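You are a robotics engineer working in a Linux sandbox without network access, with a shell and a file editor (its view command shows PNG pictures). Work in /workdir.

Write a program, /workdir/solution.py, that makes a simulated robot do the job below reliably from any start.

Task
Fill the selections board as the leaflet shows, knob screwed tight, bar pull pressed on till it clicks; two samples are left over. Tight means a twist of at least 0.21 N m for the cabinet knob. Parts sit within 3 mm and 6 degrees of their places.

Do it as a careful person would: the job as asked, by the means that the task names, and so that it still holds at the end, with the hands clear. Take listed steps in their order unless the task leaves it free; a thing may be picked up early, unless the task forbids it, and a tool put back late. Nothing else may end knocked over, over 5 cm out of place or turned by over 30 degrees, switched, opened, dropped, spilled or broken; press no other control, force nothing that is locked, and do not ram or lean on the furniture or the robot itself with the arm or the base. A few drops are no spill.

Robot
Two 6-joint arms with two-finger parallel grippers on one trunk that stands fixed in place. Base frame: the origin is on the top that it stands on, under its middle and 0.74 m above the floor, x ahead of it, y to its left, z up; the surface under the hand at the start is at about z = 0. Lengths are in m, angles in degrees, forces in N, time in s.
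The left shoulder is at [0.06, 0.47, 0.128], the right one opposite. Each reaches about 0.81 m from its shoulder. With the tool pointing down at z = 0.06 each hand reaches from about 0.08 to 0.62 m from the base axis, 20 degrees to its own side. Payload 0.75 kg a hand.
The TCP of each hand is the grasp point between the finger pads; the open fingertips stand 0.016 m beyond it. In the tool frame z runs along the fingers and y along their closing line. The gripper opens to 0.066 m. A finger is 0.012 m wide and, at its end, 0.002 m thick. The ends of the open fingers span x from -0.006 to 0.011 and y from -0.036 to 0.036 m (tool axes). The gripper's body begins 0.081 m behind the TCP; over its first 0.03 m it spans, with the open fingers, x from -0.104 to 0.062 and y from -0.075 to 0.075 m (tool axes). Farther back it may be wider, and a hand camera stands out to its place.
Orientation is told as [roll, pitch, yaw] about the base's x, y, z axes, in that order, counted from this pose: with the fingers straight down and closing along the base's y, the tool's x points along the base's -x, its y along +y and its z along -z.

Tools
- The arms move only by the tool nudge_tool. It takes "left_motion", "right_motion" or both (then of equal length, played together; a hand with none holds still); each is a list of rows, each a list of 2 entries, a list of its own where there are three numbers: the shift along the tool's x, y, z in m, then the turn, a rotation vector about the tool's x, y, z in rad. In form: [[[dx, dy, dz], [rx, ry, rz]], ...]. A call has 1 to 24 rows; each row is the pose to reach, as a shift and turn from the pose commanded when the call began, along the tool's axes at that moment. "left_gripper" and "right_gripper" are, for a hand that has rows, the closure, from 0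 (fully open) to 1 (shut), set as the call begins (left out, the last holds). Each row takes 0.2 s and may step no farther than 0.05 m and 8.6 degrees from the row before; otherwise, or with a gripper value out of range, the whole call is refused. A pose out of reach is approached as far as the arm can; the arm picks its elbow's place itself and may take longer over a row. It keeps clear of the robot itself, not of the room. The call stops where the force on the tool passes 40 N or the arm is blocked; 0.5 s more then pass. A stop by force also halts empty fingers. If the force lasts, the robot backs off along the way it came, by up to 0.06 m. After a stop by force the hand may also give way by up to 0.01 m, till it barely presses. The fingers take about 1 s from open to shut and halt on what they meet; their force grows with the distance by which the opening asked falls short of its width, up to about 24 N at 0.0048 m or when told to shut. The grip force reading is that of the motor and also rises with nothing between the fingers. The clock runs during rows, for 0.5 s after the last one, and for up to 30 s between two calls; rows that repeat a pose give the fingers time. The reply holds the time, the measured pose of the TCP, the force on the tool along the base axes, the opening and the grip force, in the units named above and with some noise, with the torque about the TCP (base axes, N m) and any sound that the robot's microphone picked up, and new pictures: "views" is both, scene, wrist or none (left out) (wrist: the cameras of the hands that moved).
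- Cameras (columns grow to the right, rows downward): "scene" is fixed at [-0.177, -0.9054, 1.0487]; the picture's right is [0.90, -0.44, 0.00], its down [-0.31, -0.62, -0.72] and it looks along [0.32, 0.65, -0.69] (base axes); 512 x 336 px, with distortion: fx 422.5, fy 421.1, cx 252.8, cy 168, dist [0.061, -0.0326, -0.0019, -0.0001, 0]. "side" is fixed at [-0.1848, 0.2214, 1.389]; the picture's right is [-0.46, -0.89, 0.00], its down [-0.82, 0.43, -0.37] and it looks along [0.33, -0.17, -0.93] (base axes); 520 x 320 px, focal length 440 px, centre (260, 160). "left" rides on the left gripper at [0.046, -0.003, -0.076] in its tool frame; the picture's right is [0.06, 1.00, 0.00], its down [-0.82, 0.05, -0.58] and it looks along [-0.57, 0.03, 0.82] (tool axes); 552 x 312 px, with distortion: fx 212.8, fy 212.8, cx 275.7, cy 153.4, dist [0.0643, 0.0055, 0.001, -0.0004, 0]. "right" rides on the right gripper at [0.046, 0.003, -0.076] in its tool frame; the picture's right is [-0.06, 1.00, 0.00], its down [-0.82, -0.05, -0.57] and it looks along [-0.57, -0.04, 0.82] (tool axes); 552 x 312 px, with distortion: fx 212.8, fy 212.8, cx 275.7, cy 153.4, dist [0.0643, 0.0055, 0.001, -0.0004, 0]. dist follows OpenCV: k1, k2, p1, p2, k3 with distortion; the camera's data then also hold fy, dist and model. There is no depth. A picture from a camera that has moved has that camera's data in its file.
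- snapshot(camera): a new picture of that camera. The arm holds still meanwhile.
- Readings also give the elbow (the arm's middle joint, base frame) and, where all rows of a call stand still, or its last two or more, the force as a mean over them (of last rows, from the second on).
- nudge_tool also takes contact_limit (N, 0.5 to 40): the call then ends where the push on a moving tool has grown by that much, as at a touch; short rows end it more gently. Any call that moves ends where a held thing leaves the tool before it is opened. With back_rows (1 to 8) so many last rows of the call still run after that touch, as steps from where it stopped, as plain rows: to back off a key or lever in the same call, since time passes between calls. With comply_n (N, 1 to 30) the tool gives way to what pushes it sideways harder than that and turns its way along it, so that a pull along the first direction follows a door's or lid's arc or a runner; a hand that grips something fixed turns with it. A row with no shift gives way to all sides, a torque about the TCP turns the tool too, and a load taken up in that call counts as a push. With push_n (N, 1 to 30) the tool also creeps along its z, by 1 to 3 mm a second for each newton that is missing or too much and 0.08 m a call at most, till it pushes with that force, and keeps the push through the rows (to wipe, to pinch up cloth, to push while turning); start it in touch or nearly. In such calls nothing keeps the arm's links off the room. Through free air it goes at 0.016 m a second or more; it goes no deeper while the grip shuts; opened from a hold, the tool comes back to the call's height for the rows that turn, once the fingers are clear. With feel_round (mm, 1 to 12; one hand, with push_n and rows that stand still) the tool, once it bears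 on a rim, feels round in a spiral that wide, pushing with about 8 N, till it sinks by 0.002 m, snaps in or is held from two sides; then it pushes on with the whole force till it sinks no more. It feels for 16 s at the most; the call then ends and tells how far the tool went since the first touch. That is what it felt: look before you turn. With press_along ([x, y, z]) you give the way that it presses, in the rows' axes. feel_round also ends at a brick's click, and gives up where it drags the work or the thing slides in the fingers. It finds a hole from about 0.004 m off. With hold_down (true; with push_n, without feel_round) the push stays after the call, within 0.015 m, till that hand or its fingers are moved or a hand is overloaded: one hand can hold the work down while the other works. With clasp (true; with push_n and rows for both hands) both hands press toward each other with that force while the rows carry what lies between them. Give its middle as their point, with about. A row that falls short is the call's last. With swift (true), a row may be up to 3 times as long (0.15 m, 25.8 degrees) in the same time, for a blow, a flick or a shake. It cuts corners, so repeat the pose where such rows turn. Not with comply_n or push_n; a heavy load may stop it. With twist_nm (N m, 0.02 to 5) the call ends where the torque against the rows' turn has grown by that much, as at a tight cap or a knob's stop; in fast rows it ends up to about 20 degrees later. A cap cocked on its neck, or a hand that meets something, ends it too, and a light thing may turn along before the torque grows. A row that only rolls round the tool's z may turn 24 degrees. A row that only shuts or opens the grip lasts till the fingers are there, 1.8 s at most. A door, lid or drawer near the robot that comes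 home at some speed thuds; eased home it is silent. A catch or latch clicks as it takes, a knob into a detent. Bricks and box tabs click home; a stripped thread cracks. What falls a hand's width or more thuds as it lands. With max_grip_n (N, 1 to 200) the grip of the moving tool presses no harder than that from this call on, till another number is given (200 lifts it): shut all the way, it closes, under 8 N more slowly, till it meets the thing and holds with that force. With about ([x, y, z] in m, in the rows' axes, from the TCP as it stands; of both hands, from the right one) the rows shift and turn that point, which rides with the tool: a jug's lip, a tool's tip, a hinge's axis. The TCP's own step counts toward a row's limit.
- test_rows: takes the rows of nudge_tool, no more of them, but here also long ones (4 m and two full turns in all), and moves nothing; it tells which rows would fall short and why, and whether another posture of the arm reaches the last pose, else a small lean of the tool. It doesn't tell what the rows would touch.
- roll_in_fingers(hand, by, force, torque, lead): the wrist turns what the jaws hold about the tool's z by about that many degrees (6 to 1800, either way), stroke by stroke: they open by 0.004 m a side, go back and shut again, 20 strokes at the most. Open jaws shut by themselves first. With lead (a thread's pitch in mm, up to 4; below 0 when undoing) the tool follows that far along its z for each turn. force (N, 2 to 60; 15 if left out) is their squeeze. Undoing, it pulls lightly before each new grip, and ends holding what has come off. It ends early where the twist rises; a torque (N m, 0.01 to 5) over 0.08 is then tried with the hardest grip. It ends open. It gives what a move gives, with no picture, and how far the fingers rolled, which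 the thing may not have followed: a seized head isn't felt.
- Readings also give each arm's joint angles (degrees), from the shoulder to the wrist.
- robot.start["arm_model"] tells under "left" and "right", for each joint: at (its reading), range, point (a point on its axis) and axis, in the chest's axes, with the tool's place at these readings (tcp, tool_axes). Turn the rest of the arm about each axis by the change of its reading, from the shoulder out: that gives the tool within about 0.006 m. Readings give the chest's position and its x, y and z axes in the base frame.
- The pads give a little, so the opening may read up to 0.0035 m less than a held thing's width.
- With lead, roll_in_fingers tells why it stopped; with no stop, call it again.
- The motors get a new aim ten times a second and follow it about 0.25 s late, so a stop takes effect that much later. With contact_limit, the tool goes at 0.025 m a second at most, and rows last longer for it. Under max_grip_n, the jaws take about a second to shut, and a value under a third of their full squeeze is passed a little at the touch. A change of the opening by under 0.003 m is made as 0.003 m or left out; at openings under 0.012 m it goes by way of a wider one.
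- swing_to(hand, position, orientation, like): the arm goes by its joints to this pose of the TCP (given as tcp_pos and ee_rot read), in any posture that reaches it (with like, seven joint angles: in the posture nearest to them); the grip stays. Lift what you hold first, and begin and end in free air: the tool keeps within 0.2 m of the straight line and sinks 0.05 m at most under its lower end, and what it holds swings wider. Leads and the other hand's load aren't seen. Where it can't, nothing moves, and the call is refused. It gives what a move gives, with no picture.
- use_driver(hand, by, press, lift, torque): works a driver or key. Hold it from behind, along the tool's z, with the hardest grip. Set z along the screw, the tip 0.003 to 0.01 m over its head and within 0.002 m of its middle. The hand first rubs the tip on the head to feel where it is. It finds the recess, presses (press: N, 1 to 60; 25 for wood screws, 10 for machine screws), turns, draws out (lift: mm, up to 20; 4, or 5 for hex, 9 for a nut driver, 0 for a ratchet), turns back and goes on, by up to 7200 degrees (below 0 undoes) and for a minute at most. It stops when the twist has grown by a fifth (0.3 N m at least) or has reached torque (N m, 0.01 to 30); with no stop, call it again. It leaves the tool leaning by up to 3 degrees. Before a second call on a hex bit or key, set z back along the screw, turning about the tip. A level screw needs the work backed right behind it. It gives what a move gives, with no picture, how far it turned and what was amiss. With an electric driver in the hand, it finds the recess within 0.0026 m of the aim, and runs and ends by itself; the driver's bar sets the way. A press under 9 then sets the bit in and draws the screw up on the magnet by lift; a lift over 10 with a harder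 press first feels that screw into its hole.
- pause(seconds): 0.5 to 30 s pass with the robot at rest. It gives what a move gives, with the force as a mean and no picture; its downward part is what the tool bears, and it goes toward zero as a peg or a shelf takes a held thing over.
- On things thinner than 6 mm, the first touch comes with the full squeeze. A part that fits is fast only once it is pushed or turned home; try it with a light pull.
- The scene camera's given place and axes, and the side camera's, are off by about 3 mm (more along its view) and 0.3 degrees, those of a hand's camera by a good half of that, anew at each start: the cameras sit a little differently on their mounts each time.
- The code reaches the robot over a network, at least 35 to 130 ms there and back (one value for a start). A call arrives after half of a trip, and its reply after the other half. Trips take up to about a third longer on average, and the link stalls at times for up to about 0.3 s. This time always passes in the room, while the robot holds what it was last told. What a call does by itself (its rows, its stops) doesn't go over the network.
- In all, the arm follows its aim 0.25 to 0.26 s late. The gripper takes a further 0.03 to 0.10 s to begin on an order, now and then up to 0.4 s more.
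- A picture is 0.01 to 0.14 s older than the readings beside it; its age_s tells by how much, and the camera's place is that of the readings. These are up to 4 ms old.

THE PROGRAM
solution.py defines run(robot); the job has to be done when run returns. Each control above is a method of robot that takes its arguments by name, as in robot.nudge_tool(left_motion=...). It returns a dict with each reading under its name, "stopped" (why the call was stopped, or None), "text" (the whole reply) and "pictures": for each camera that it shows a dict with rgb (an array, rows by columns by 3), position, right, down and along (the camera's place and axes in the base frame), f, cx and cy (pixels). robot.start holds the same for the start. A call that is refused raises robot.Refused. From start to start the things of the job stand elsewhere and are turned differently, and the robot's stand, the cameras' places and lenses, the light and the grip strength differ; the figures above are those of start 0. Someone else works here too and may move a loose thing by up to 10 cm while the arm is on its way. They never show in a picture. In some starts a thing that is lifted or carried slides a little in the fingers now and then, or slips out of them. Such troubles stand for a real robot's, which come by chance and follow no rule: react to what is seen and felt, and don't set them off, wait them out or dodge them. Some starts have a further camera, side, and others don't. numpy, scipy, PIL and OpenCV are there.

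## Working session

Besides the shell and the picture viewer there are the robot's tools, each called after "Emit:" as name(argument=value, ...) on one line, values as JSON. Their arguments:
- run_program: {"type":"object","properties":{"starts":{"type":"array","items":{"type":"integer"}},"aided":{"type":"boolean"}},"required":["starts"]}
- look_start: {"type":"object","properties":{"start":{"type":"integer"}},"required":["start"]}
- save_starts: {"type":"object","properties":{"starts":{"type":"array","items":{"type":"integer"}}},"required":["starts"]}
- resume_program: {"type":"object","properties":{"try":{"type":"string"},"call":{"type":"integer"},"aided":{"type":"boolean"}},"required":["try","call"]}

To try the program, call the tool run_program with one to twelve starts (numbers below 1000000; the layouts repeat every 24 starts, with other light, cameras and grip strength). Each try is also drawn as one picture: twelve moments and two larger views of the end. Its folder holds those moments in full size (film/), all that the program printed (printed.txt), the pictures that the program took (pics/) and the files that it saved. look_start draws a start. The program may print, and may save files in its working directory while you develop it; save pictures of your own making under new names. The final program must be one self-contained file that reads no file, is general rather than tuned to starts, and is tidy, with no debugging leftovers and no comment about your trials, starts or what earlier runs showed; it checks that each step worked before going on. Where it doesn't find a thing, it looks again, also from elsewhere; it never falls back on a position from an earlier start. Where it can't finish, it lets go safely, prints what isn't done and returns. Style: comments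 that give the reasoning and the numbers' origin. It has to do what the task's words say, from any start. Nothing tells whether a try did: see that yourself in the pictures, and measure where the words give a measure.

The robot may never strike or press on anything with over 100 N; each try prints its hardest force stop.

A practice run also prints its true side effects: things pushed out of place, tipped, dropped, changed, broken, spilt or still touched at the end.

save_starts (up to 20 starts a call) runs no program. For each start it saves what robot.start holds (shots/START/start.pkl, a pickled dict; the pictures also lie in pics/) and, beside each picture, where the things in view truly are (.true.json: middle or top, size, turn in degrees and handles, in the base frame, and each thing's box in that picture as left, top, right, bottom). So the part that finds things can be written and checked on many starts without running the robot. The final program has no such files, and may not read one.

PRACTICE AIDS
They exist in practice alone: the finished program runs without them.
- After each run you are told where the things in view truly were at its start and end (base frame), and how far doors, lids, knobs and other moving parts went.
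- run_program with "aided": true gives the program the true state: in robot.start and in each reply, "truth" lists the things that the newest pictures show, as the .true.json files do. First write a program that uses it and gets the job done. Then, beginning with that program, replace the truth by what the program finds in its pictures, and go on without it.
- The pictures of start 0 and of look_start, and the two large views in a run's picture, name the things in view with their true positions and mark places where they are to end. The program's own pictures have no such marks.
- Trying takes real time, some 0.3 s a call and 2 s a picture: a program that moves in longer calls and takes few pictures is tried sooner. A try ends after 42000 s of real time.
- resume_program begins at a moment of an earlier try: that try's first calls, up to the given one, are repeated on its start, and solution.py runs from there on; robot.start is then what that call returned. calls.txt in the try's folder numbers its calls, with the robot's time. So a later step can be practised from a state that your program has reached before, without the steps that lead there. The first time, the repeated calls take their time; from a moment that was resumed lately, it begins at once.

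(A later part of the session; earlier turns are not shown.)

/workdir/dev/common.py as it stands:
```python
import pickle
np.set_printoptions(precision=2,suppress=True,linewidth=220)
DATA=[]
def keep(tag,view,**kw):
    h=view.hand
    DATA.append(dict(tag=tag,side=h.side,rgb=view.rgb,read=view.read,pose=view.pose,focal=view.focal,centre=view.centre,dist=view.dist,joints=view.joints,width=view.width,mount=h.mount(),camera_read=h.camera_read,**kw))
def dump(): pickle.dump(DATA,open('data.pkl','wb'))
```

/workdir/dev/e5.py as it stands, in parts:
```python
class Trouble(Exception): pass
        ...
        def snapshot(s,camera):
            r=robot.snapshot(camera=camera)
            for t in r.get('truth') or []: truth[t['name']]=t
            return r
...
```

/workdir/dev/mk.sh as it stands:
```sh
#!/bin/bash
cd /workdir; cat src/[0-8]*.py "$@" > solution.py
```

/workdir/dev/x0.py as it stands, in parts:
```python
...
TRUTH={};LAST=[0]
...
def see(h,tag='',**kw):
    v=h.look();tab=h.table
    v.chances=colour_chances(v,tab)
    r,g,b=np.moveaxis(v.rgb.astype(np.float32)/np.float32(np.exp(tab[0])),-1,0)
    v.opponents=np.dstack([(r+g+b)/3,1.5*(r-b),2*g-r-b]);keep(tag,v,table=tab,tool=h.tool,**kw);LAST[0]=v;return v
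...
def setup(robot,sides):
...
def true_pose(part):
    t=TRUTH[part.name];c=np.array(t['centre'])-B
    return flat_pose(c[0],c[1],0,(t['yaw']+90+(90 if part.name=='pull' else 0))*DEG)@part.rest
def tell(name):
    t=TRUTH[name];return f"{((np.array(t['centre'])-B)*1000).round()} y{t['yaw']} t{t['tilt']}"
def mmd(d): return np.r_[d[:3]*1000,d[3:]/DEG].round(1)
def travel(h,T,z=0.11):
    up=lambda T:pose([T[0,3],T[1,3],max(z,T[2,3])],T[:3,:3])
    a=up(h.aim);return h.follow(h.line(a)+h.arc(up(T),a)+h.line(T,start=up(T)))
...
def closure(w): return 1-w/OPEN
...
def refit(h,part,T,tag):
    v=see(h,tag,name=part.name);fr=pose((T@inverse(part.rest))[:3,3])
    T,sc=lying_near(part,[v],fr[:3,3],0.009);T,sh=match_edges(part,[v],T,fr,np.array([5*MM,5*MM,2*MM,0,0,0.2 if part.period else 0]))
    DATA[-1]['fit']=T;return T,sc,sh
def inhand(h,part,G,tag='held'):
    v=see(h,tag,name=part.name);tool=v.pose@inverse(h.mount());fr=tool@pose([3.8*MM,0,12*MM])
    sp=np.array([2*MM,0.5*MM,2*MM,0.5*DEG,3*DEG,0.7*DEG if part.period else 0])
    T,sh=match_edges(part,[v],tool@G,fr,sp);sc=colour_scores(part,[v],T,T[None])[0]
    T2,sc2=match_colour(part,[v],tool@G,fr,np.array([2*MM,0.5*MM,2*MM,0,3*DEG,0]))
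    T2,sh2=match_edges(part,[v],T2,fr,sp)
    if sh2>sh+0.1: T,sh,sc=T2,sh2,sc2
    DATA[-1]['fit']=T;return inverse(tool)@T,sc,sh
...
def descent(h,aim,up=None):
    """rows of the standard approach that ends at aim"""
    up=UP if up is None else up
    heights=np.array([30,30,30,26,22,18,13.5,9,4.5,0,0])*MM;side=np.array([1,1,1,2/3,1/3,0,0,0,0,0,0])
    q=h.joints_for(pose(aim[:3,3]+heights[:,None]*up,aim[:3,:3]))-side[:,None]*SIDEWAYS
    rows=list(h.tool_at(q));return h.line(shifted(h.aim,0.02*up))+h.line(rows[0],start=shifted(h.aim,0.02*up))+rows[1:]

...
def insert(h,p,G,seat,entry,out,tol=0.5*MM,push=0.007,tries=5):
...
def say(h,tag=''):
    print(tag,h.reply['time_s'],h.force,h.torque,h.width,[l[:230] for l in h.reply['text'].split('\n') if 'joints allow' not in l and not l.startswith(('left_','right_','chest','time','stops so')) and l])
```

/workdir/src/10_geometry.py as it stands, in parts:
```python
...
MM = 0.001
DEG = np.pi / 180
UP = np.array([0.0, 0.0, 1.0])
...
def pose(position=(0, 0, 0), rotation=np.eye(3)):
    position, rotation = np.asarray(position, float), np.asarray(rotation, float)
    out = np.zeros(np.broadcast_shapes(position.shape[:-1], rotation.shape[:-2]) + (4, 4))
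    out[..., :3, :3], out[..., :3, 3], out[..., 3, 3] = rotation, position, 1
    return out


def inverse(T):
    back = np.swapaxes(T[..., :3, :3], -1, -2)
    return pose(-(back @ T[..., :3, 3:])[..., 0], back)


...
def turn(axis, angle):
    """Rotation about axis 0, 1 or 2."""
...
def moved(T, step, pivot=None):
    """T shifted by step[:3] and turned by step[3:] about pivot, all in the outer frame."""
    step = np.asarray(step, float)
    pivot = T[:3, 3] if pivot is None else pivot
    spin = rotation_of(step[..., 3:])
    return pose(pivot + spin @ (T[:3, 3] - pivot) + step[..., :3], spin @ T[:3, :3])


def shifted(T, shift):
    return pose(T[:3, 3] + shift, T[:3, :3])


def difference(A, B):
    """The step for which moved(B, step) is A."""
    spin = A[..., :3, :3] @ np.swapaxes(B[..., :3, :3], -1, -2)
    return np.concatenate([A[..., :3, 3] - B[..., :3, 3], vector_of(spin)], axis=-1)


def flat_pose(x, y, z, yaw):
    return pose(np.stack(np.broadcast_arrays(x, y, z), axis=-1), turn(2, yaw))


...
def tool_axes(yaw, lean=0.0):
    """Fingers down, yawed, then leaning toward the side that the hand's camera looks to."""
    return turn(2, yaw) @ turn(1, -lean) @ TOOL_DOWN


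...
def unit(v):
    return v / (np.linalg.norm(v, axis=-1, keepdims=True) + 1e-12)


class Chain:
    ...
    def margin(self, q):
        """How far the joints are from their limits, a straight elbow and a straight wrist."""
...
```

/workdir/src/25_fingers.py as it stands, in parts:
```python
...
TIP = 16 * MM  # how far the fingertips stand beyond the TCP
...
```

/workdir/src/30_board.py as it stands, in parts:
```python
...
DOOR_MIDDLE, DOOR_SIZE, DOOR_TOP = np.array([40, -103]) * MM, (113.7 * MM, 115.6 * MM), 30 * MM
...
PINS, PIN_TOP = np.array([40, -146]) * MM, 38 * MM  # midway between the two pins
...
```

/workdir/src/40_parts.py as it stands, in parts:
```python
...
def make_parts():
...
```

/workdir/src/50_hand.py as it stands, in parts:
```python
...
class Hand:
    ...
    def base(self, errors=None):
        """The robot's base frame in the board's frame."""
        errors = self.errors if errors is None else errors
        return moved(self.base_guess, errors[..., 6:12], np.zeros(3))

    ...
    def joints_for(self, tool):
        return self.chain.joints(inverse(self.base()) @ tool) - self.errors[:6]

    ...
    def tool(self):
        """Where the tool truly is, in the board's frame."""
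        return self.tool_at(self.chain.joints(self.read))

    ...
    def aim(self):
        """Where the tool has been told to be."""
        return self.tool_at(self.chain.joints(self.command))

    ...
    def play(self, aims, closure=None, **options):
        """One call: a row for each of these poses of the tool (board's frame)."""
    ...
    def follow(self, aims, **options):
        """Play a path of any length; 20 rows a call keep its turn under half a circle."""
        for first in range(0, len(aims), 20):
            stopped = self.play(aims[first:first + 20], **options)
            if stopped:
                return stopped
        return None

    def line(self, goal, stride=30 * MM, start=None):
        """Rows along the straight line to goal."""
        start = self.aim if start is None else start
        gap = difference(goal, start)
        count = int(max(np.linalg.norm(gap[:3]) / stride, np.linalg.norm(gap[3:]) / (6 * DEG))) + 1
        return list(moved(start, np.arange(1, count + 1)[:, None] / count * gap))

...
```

```bash
cd /workdir
cat > dev/x3.py <<'E'
def post_grip(post,al=33*DEG,sB=8*MM,tB=-1.5*MM):
    z=-np.array([0,np.cos(al),np.sin(al)]);x=np.array([0,np.sin(al),-np.cos(al)]);R=np.c_[x,np.cross(z,x),z]
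    return pose(np.array([post,tB,sB])-R@[-1.3*MM,0,15.9*MM],R)
def scene(tag):
    DATA.append(dict(tag='scene',rgb=RB[0].snapshot(camera='scene')['pictures']['scene']['rgb']))
RB=[0]
def slow(h,T,**k): return h.follow(h.line(T,0.008)+[T],**k)
def run(robot):
    robot,H=setup(robot,['right']);RB[0]=robot;P=make_parts();h=H['right'];out=open('detail.txt','w')
    try:
        p=P['pull'];T=true_pose(p);spot=(h.base()@[0.40,-0.52,0,1])[:3]
        def hover(T,g):
            travel(h,shifted(T@g,[0,0,0.04]));T2,sc,sh=refit(h,p,T,'hover')
            if sc<0.4: T=true_pose(p);travel(h,shifted(T@g,[0,0,0.04]));T2,sc,sh=refit(h,p,T,'hover')
            return T2
        def grab(T,g,w):
            h.play([h.aim],closure=closure(w));T=hover(T,g);lead=np.zeros(6);up=-(T@g)[:3,2];up=unit(up+UP)
            for k in range(3):
                h.play(descent(h,moved(shifted(T@g,up*0.014),lead),up));lead-=difference(h.tool,shifted(T@g,up*0.014))*(1,0.7,0.5)[k]
                if k<2:
                    T2,sc,sh=refit(h,p,T,'low')
                    if sc<0.4: print('moved');return grab(true_pose(p),g,w)
                    T=T2
            h.play(descent(h,moved(T@g,lead),up));e=mmd(difference(h.tool,T@g));refit(h,p,T,'at')
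            h.play([h.aim]*6,closure=1);G0=inverse(h.tool)@T;slow(h,shifted(h.aim,[0,0,0.035]));G,sc,sh=inhand(h,p,G0)
            print('grab',e,h.width,mmd(difference(G,G0)),round(sc,2),round(sh,2),tell('pull'));return G
        def m(T): return h.chain.margin(h.joints_for(T))
        # a yaw at the spot from which both the lying and the standing pose can be reached
        best=max(((min(m(flat_pose(*spot,y)@p.rest@post_grip(0.032)),m(flat_pose(*spot,y)@pose((0,0,0),turn(0,5*DEG))@post_grip(0.032))),y) for y in np.arange(-180,180,15)*DEG));print(np.array(best)/DEG)
        L=flat_pose(*spot,best[1])@p.rest
        opts=[]
        for sg in(1,-1):
            R=np.c_[[sg,0,0],np.cross([0,-1,0],[sg,0,0]),[0,-1,0]];g=pose(np.array([0,-3*MM,26.5*MM])-R@[3.8*MM,0,TIP],R);opts.append((min(m(T@g),m(L@g)),sg,g))
        g=max(opts)[2];G=grab(T,g,0.036)
        travel(h,shifted(L@inverse(G),[0,0,0.02]),0.09);slow(h,shifted(L@inverse(G),[0,0,-0.004]));h.play([h.aim]*4,closure=closure(0.03));slow(h,shifted(h.aim,[0,0,0.04]))
        G=grab(L,post_grip(0.032),0.032);scene('a')
        S=flat_pose(*spot,best[1])@pose((0,0,0),turn(0,3*DEG))
        a=shifted(h.aim,[0,0,0.04]);b=shifted(S@inverse(G),[0,0,0.05]);h.follow(h.line(a)+h.line(b,start=a));G,sc,sh=inhand(h,p,G,'turned');scene('b')
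        lead=np.zeros(6)
        for k in range(2):
            t=shifted(S@inverse(G),[0,0,0.012]);h.play(descent(h,moved(t,lead)));lead-=difference(h.tool,t)*(1,0.7)[k]
        h.play(descent(h,moved(shifted(S@inverse(G),[0,0,0.0]),lead)));print('down',mmd(difference(h.tool@G,S)),h.force);G,sc,sh=inhand(h,p,G,'down');print(tell('pull'));scene('c')
        h.play([h.aim]*5,closure=closure(0.032));see(h,'open',name='pull');print(tell('pull'))
        back=unit(-h.aim[:3,2]*[1,1,0.7]);slow(h,shifted(h.aim,back*0.04));slow(h,shifted(h.aim,[0,0,0.04]));see(h,'away',name='pull');print(tell('pull'));scene('d')
        if TRUTH['pull']['tilt']>10: return
        p.rest=pose();p.period=180*DEG;T=flat_pose(*(np.array(TRUTH['pull']['centre'])-B)[:2],0,best[1]);seat=pose([*PINS,DOOR_TOP]);opts=[]
        for y in(0,np.pi):
            for y2 in(0,np.pi):
                R=tool_axes(y);g=pose(np.array([0,0,21*MM])-R@[3.8*MM,0,TIP],R);opts.append((min(m(T@g),m(seat@pose((0,0,0),turn(2,y2))@g)),y,y2,g))
        _,y,y2,g=max(opts);G=grab(T,g,0.036)@pose((0,0,0),turn(2,y2))
        G,good=insert(h,p,G,seat,PIN_TOP-DOOR_TOP,out,push=0.005,tries=3);say(h)
        for k in range(9):
            h.play([shifted(h.aim,[0,0,-0.001]),shifted(h.aim,[0,0,-0.002])]);G,sc,sh=inhand(h,p,G,'press');say(h,f'{(h.tool@G)[2,3]*1000:.1f} {G[2,3]*1000:.1f} {tell("pull")}')
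            if h.force[2]>30: break
        h.play([h.tool]*3);h.play([h.aim]*3,closure=closure(0.024));slow(h,shifted(h.aim,[0,0,0.05]));see(h,'end',name='pull');print(tell('pull'))
    finally: dump()
E
dev/mk.sh dev/common.py dev/x0.py dev/x3.py
```

```text
(no output)
```

Emit:
run_program(starts=[15], aided=true)

```text
start 15: the program crashed; ended at 39 s after 24 calls; force stops 0; side effects: none; picture: runs/017_start15/film.png
truly, at the start (base frame, m): oak flooring sample middle [0.264, 0.475, 0.01], turned 63.0 degrees; walnut flooring sample middle [0.313, 0.284, 0.01], turned -89.0 degrees; marble counter sample middle [0.068, 0.239, 0.01], turned 19.0 degrees; granite counter sample middle [0.182, 0.307, 0.01], turned -65.0 degrees; teal hexagon tile middle [0.012, -0.155, 0.009], turned -51.0 degrees; orange hexagon tile middle [0.324, -0.187, 0.009], turned 100.0 degrees; green paint puck middle [0.417, -0.383, 0.009], turned -27.0 degrees; blue paint puck middle [0.074, -0.077, 0.009], turned 100.0 degrees; yellow paint puck middle [0.296, -0.258, 0.009], turned 62.0 degrees; knob backplate middle [0.264, -0.368, 0.005], turned -151.0 degrees; cabinet knob middle [0.477, -0.23, 0.015], turned -109.0 degrees; bar pull middle [0.19, -0.394, 0.007], turned -22.0 degrees; selections board middle [0.255, 0.04, 0.023], turned -90.0 degrees; selections leaflet middle [0.554, 0.039, 0.133], turned -90.0 degrees; pink paint puck middle [0.172, -0.26, 0.009], turned -90.0 degrees; ash flooring sample middle [0.31, 0.35, 0.01], turned -90.0 degrees
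truly, at the end (base frame, m): oak flooring sample middle [0.264, 0.475, 0.01], turned 63.0 degrees; walnut flooring sample middle [0.313, 0.284, 0.01], turned -89.0 degrees; marble counter sample middle [0.068, 0.239, 0.01], turned 19.0 degrees; granite counter sample middle [0.182, 0.307, 0.01], turned -65.0 degrees; teal hexagon tile middle [0.012, -0.155, 0.009], turned -51.0 degrees; orange hexagon tile middle [0.324, -0.187, 0.009], turned 100.0 degrees; green paint puck middle [0.417, -0.383, 0.009], turned -27.0 degrees; blue paint puck middle [0.074, -0.077, 0.009], turned 100.0 degrees; yellow paint puck middle [0.296, -0.258, 0.009], turned 62.0 degrees; knob backplate middle [0.264, -0.368, 0.005], turned -151.0 degrees; cabinet knob middle [0.477, -0.23, 0.015], turned -109.0 degrees; bar pull middle [0.19, -0.394, 0.007], turned -22.0 degrees; pink paint puck middle [0.172, -0.26, 0.009], turned -90.0 degrees; ash flooring sample middle [0.31, 0.35, 0.01], turned -90.0 degrees; selections board middle [0.255, 0.04, 0.023], turned -90.0 degrees
[35.97 15.  ]
Traceback (most recent call last):
  File "solution.py", line 1030, in run
    g=max(opts)[2];G=grab(T,g,0.036)
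                     ~~~~^^^^^^^^^^^
  File "solution.py", line 1015, in grab
    h.play(descent(h,moved(shifted(T@g,up*0.014),lead),up));lead-=difference(h.tool,shifted(T@g,up*0.014))*(1,0.7,0.5)[k]
    ~~~~~~^^^^^^^^^^^^^^^^^^^^^^^^^^^^^^^^^^^^^^^^^^^^^^^^^
  File "solution.py", line 804, in play
    reply = self.robot.nudge_tool(**options)
  File "solution.py", line 851, in call
    r=s.take(getattr(s.r,n)(**k));s.n+=1
             ~~~~~~~~~~~~~~^^^^^
Refused: the rows must be a list of 1 to 24 entries
```

```bash
cd /workdir && ls && ls src dev && wc -l src/*.py dev/*.py
```

```text
dev
pics
runs
shots
solution.py
src
start0
tmp
dev:
ba.py
ba2.py
brd.py
cam.py
common.py
e1.py
e2.py
e3.py
e4.py
e5.py
em.py
kin.py
lib0.py
lib1.py
load.py
mk.sh
mont.py
trk.py
x0.py
x1.py
x2.py
x3.py

src:
10_geometry.py
20_camera.py
25_fingers.py
30_board.py
40_parts.py
50_hand.py
  137 src/10_geometry.py
  144 src/20_camera.py
   54 src/25_fingers.py
  146 src/30_board.py
  219 src/40_parts.py
  133 src/50_hand.py
   13 dev/ba.py
   34 dev/ba2.py
  109 dev/brd.py
   24 dev/cam.py
    7 dev/common.py
   13 dev/e1.py
   20 dev/e2.py
   24 dev/e3.py
   22 dev/e4.py
   59 dev/e5.py
   48 dev/em.py
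   30 dev/kin.py
   37 dev/lib0.py
   52 dev/lib1.py
   34 dev/load.py
   12 dev/mont.py
   18 dev/trk.py
  156 dev/x0.py
   30 dev/x1.py
   38 dev/x2.py
   56 dev/x3.py
 1669 total
```

```bash
cd /workdir && cat src/10_geometry.py src/20_camera.py
```

```text
import cv2
import numpy as np
from scipy.spatial.transform import Rotation

MM = 0.001
DEG = np.pi / 180
UP = np.array([0.0, 0.0, 1.0])
TOOL_DOWN = np.diag([-1.0, 1.0, -1.0])  # the tool's axes at roll = pitch = yaw = 0


# --------------------------------------------------------------------------------------
# Geometry. A pose is a 4 x 4 matrix; most helpers also take stacks of them.
# --------------------------------------------------------------------------------------
def pose(position=(0, 0, 0), rotation=np.eye(3)):
    position, rotation = np.asarray(position, float), np.asarray(rotation, float)
    out = np.zeros(np.broadcast_shapes(position.shape[:-1], rotation.shape[:-2]) + (4, 4))
    out[..., :3, :3], out[..., :3, 3], out[..., 3, 3] = rotation, position, 1
    return out


def inverse(T):
    back = np.swapaxes(T[..., :3, :3], -1, -2)
    return pose(-(back @ T[..., :3, 3:])[..., 0], back)


def apply(T, points):
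    return points @ np.swapaxes(T[..., :3, :3], -1, -2) + T[..., None, :3, 3]


def turn(axis, angle):
    """Rotation about axis 0, 1 or 2."""
    c, s = np.cos(angle), np.sin(angle)
    i, j = (axis + 1) % 3, (axis + 2) % 3
    out = np.zeros(np.shape(angle) + (3, 3))
    out[..., axis, axis] = 1
    out[..., i, i], out[..., i, j], out[..., j, i], out[..., j, j] = c, -s, s, c
    return out


def rotation_of(vector):
    return Rotation.from_rotvec(vector).as_matrix()


def vector_of(rotation):
    return Rotation.from_matrix(rotation).as_rotvec()


def moved(T, step, pivot=None):
    """T shifted by step[:3] and turned by step[3:] about pivot, all in the outer frame."""
    step = np.asarray(step, float)
    pivot = T[:3, 3] if pivot is None else pivot
    spin = rotation_of(step[..., 3:])
    return pose(pivot + spin @ (T[:3, 3] - pivot) + step[..., :3], spin @ T[:3, :3])


def shifted(T, shift):
    return pose(T[:3, 3] + shift, T[:3, :3])


def difference(A, B):
    """The step for which moved(B, step) is A."""
    spin = A[..., :3, :3] @ np.swapaxes(B[..., :3, :3], -1, -2)
    return np.concatenate([A[..., :3, 3] - B[..., :3, 3], vector_of(spin)], axis=-1)


def flat_pose(x, y, z, yaw):
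    return pose(np.stack(np.broadcast_arrays(x, y, z), axis=-1), turn(2, yaw))


def yaw_of(T):
    return np.arctan2(T[1, 0], T[0, 0])


def tool_axes(yaw, lean=0.0):
    """Fingers down, yawed, then leaning toward the side that the hand's camera looks to."""
    return turn(2, yaw) @ turn(1, -lean) @ TOOL_DOWN


def wrap(angle, period=2 * np.pi):
    return (angle + period / 2) % period - period / 2


def unit(v):
    return v / (np.linalg.norm(v, axis=-1, keepdims=True) + 1e-12)


class Chain:
    """Closed-form kinematics of one arm: turret, two links in a plane, spherical wrist."""

    MOVING = [0, 1, 3, 4, 5, 6]  # the third of the seven listed joints is a dummy

    def __init__(self, start, side):
        model = start["arm_model"][side]
        points = np.array(model["point"])
        upper = points[3] - points[1]
        self.mirror = np.sign(model["axis"][0][2])
        self.shoulder = points[1] + start["chest position"]
        self.upper = np.linalg.norm(upper)
        self.fore = np.linalg.norm(points[5] - points[3])
        self.hand = np.linalg.norm(model["tcp"] - points[5])
        self.limits = np.array(model["range"])[self.MOVING] * DEG
        # The elbow stands a little ahead of the line that the shoulder's reading tells.
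        outward = turn(2, self.mirror * model["at"][0] * DEG)[:, 0]
        self.bend = np.arctan2(upper @ outward, upper[2]) - model["at"][1] * DEG

    def forward(self, q):
        q = np.moveaxis(np.asarray(q, float), -1, 0)
        turret = turn(2, self.mirror * q[0])
        upper = turret @ turn(1, q[1] + self.bend)
        fore = turret @ turn(1, q[1] + q[2])
        tool = fore @ turn(2, self.mirror * q[3]) @ turn(1, q[4]) @ turn(2, self.mirror * q[5])
        return pose(self.shoulder + self.upper * upper[..., 2] + self.fore * fore[..., 2]
                    + self.hand * tool[..., 2], tool)

    def joints(self, T):
        """Joint angles with the elbow up and the wrist bent down; NaN where out of reach."""
        wrist = T[..., :3, 3] - self.hand * T[..., :3, 2] - self.shoulder
        out, up = np.hypot(wrist[..., 0], wrist[..., 1]), wrist[..., 2]
        azimuth = np.arctan2(wrist[..., 1], wrist[..., 0])
        cosine = (out**2 + up**2 - self.upper**2 - self.fore**2) / (2 * self.upper * self.fore)
        elbow = np.arccos(np.where(abs(cosine) <= 1, cosine, np.nan))
        lift = np.arctan2(out, up) - np.arctan2(self.fore * np.sin(elbow),
                                                self.upper + self.fore * np.cos(elbow))
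        rest = turn(1, -lift - elbow) @ turn(2, -azimuth) @ T[..., :3, :3]
        return np.stack([self.mirror * azimuth, lift - self.bend, elbow + self.bend,
                         self.mirror * np.arctan2(rest[..., 1, 2], rest[..., 0, 2]),
                         np.arccos(np.clip(rest[..., 2, 2], -1, 1)),
                         self.mirror * np.arctan2(rest[..., 2, 1], -rest[..., 2, 0])], axis=-1)

    def margin(self, q):
        """How far the joints are from their limits, a straight elbow and a straight wrist."""
        low, high = self.limits.T.copy()
        low[2], low[4] = self.bend + 8 * DEG, 15 * DEG
        low[3], high[3] = -100 * DEG, 100 * DEG
        return np.nan_to_num(np.minimum(q - low, high - q).min(axis=-1), nan=-1.0)


# --------------------------------------------------------------------------------------
# Pictures, and fitting the edges of a known shape to them
# --------------------------------------------------------------------------------------
def sample(image, uv):
    """Bilinear look-up at pixel positions of shape (rows, columns, 2)."""
    uv = np.clip(uv, -1e4, 1e4).astype(np.float32)
    return cv2.remap(image, uv[..., 0], uv[..., 1], cv2.INTER_LINEAR,
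                     borderMode=cv2.BORDER_REPLICATE)


class View:
    """One picture with its lens, the camera's pose and the pixels that the fingers hide."""

    def __init__(self, picture):
        self.rgb = np.asarray(picture["rgb"])
        axes = np.array([picture["right"], picture["down"], picture["along"]], float).T
        self.read = pose(picture["position"], Rotation.from_matrix(axes).as_matrix())
        self.pose = self.read
        self.focal = np.array([picture["f"], picture.get("fy", picture["f"])], float)
        self.centre = np.array([picture["cx"], picture["cy"]], float)
        self.dist = np.array(picture.get("dist", np.zeros(5)), float)
        self.hidden = np.zeros(self.rgb.shape[:2], np.uint8)

    def logs(self):
        """Log brightness, warmth (red over blue) and greenness: shade changes only the first."""
        r, g, b = np.moveaxis(np.log(self.rgb.astype(np.float32) + 6), -1, 0)
        return np.dstack([(r + g + b) / 3, r - b, g - (r + b) / 2])

    def pixels(self, local):
        """Pixel positions of points in the camera's frame."""
        xy = np.clip(local[..., :2] / np.maximum(local[..., 2:], 1e-4), -2.5, 2.5)
        x, y = xy[..., 0], xy[..., 1]
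        k1, k2, p1, p2, k3 = self.dist
        r = x * x + y * y
        gain = 1 + r * (k1 + r * (k2 + r * k3))
        return self.centre + self.focal * np.stack(
            [x * gain + 2 * p1 * x * y + p2 * (r + 2 * x * x),
             y * gain + 2 * p2 * x * y + p1 * (r + 2 * y * y)], axis=-1)

    def project(self, points):
        return self.pixels((points - self.pose[:3, 3]) @ self.pose[:3, :3])

    def clear(self, uv, border=3):
        """Which pixel positions are in the picture and not behind a finger."""
        rows, columns = self.hidden.shape
        u, v = uv[..., 0], uv[..., 1]
        inside = (u > border) & (u < columns - 1 - border) & (v > border) & (v < rows - 1 - border)
        return inside & (self.hidden[np.clip(v, 0, rows - 1).astype(int),
                                     np.clip(u, 0, columns - 1).astype(int)] == 0)

    def normals(self, T, edges):
        """Pixels of the edges of a body at T in the camera's frame, and their normals."""
        local = apply(T, edges.points)
        uv = self.pixels(local)
        along = self.pixels(local + 0.1 * MM * edges.tangents @ T[:3, :3].T) - uv
        across = self.pixels(local + 0.1 * MM * edges.outward @ T[:3, :3].T) - uv
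        normal = unit(along[:, ::-1] * [1, -1])
        return uv, normal * np.sign((normal * across).sum(axis=1, keepdims=True))


class Edges:
    """Points on a body's edges, each with the edge's direction, a side and a label."""

    def __init__(self, points, tangents, outward, labels=0):
        self.points = np.asarray(points, float)
        self.tangents = np.broadcast_to(tangents, self.points.shape)
        self.outward = np.broadcast_to(outward, self.points.shape)
        self.labels = np.broadcast_to(labels, len(self.points))

    def __len__(self):
        return len(self.points)

    def __getitem__(self, keep):
        return Edges(self.points[keep], self.tangents[keep], self.outward[keep], self.labels[keep])

    @staticmethod
    def joined(parts):
        return Edges(*(np.concatenate([getattr(part, name) for part in parts])
                       for name in ("points", "tangents", "outward", "labels")))


def rectangle(length, width):
    return np.array([[-1, -1], [1, -1], [1, 1], [-1, 1]]) * [length / 2, width / 2]


def regular(across, corners):
    """A regular polygon, anticlockwise, with one flat facing x."""
    angles = (np.arange(corners) + 0.5) * 2 * np.pi / corners
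    return across / 2 / np.cos(np.pi / corners) * np.c_[np.cos(angles), np.sin(angles)]


def rim(polygon, z, spacing, side=1, label=0):
    """Edges round a level polygon; side -1 makes them face inward."""
    parts = []
    for a, b in zip(polygon, np.roll(polygon, -1, axis=0)):
        length = np.linalg.norm(b - a)
        count = max(1, int(length / spacing))
        tangent = np.r_[(b - a) / length, 0]
        along = (np.arange(count) + 0.5) / count * length
        parts.append(Edges(np.r_[a, z] + along[:, None] * tangent, tangent,
                           side * np.cross(tangent, UP), label))
    return Edges.joined(parts)


def profiles(image, uv, normal, reach):
    """The image across each edge point, every quarter pixel, averaged along the edge."""
    steps = np.arange(-reach - 0.75, reach + 0.76, 0.25)
    line = uv[:, None] + steps[None, :, None] * normal[:, None]
    along = (normal[:, ::-1] * [1, -1])[:, None]
    values = sum(sample(image, line + k * along) for k in (-1, 0, 1)) / 3
    return steps[3:-3], values[:, 6:] - values[:, :-6]


def nearest_peak(steps, strength, reach):
    """Offset and height of the best peak in each row, near ones preferred."""
    middle = strength[:, 1:-1]
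    peak = (middle >= strength[:, :-2]) & (middle > strength[:, 2:])
    best = np.argmax(np.where(peak, middle * np.exp(-0.6 * (steps[1:-1] / reach) ** 2), -9), axis=1)
    rows = np.arange(len(best))
    a, b, c = (strength[rows, best + k] for k in range(3))
    fraction = np.clip(0.5 * (a - c) / np.minimum(a - 2 * b + c, -1e-9), -1, 1)
    return steps[best + 1] + 0.25 * fraction, np.where(peak[rows, best], b, 0)


def slopes(function, size):
    """Value and Jacobian at zero of a function that takes a stack of steps."""
    values = function(np.vstack([np.zeros(size), 1e-6 * np.eye(size)]))
    return values[0], (values[1:] - values[0]).T / 1e-6


def evolve(score, spread, rounds, first=3000, later=600):
    """Population search for the step with the best score(steps, round)."""
    random = np.random.default_rng(0)
    steps = random.normal(size=(first, len(spread))) * spread
    steps[0] = 0
    for number in range(rounds):
        prior = 0.003 * ((steps / spread) ** 2).sum(axis=1)
        elite = steps[np.argsort(prior - score(steps, number))[:40]]
        a, b, c = elite[random.integers(len(elite), size=(3, later))]
        noise = random.normal(size=a.shape) * spread * 0.05 * 0.8**number
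        steps = np.vstack([elite, a + 0.45 * (b - c) + noise])
    return elite[0]
```

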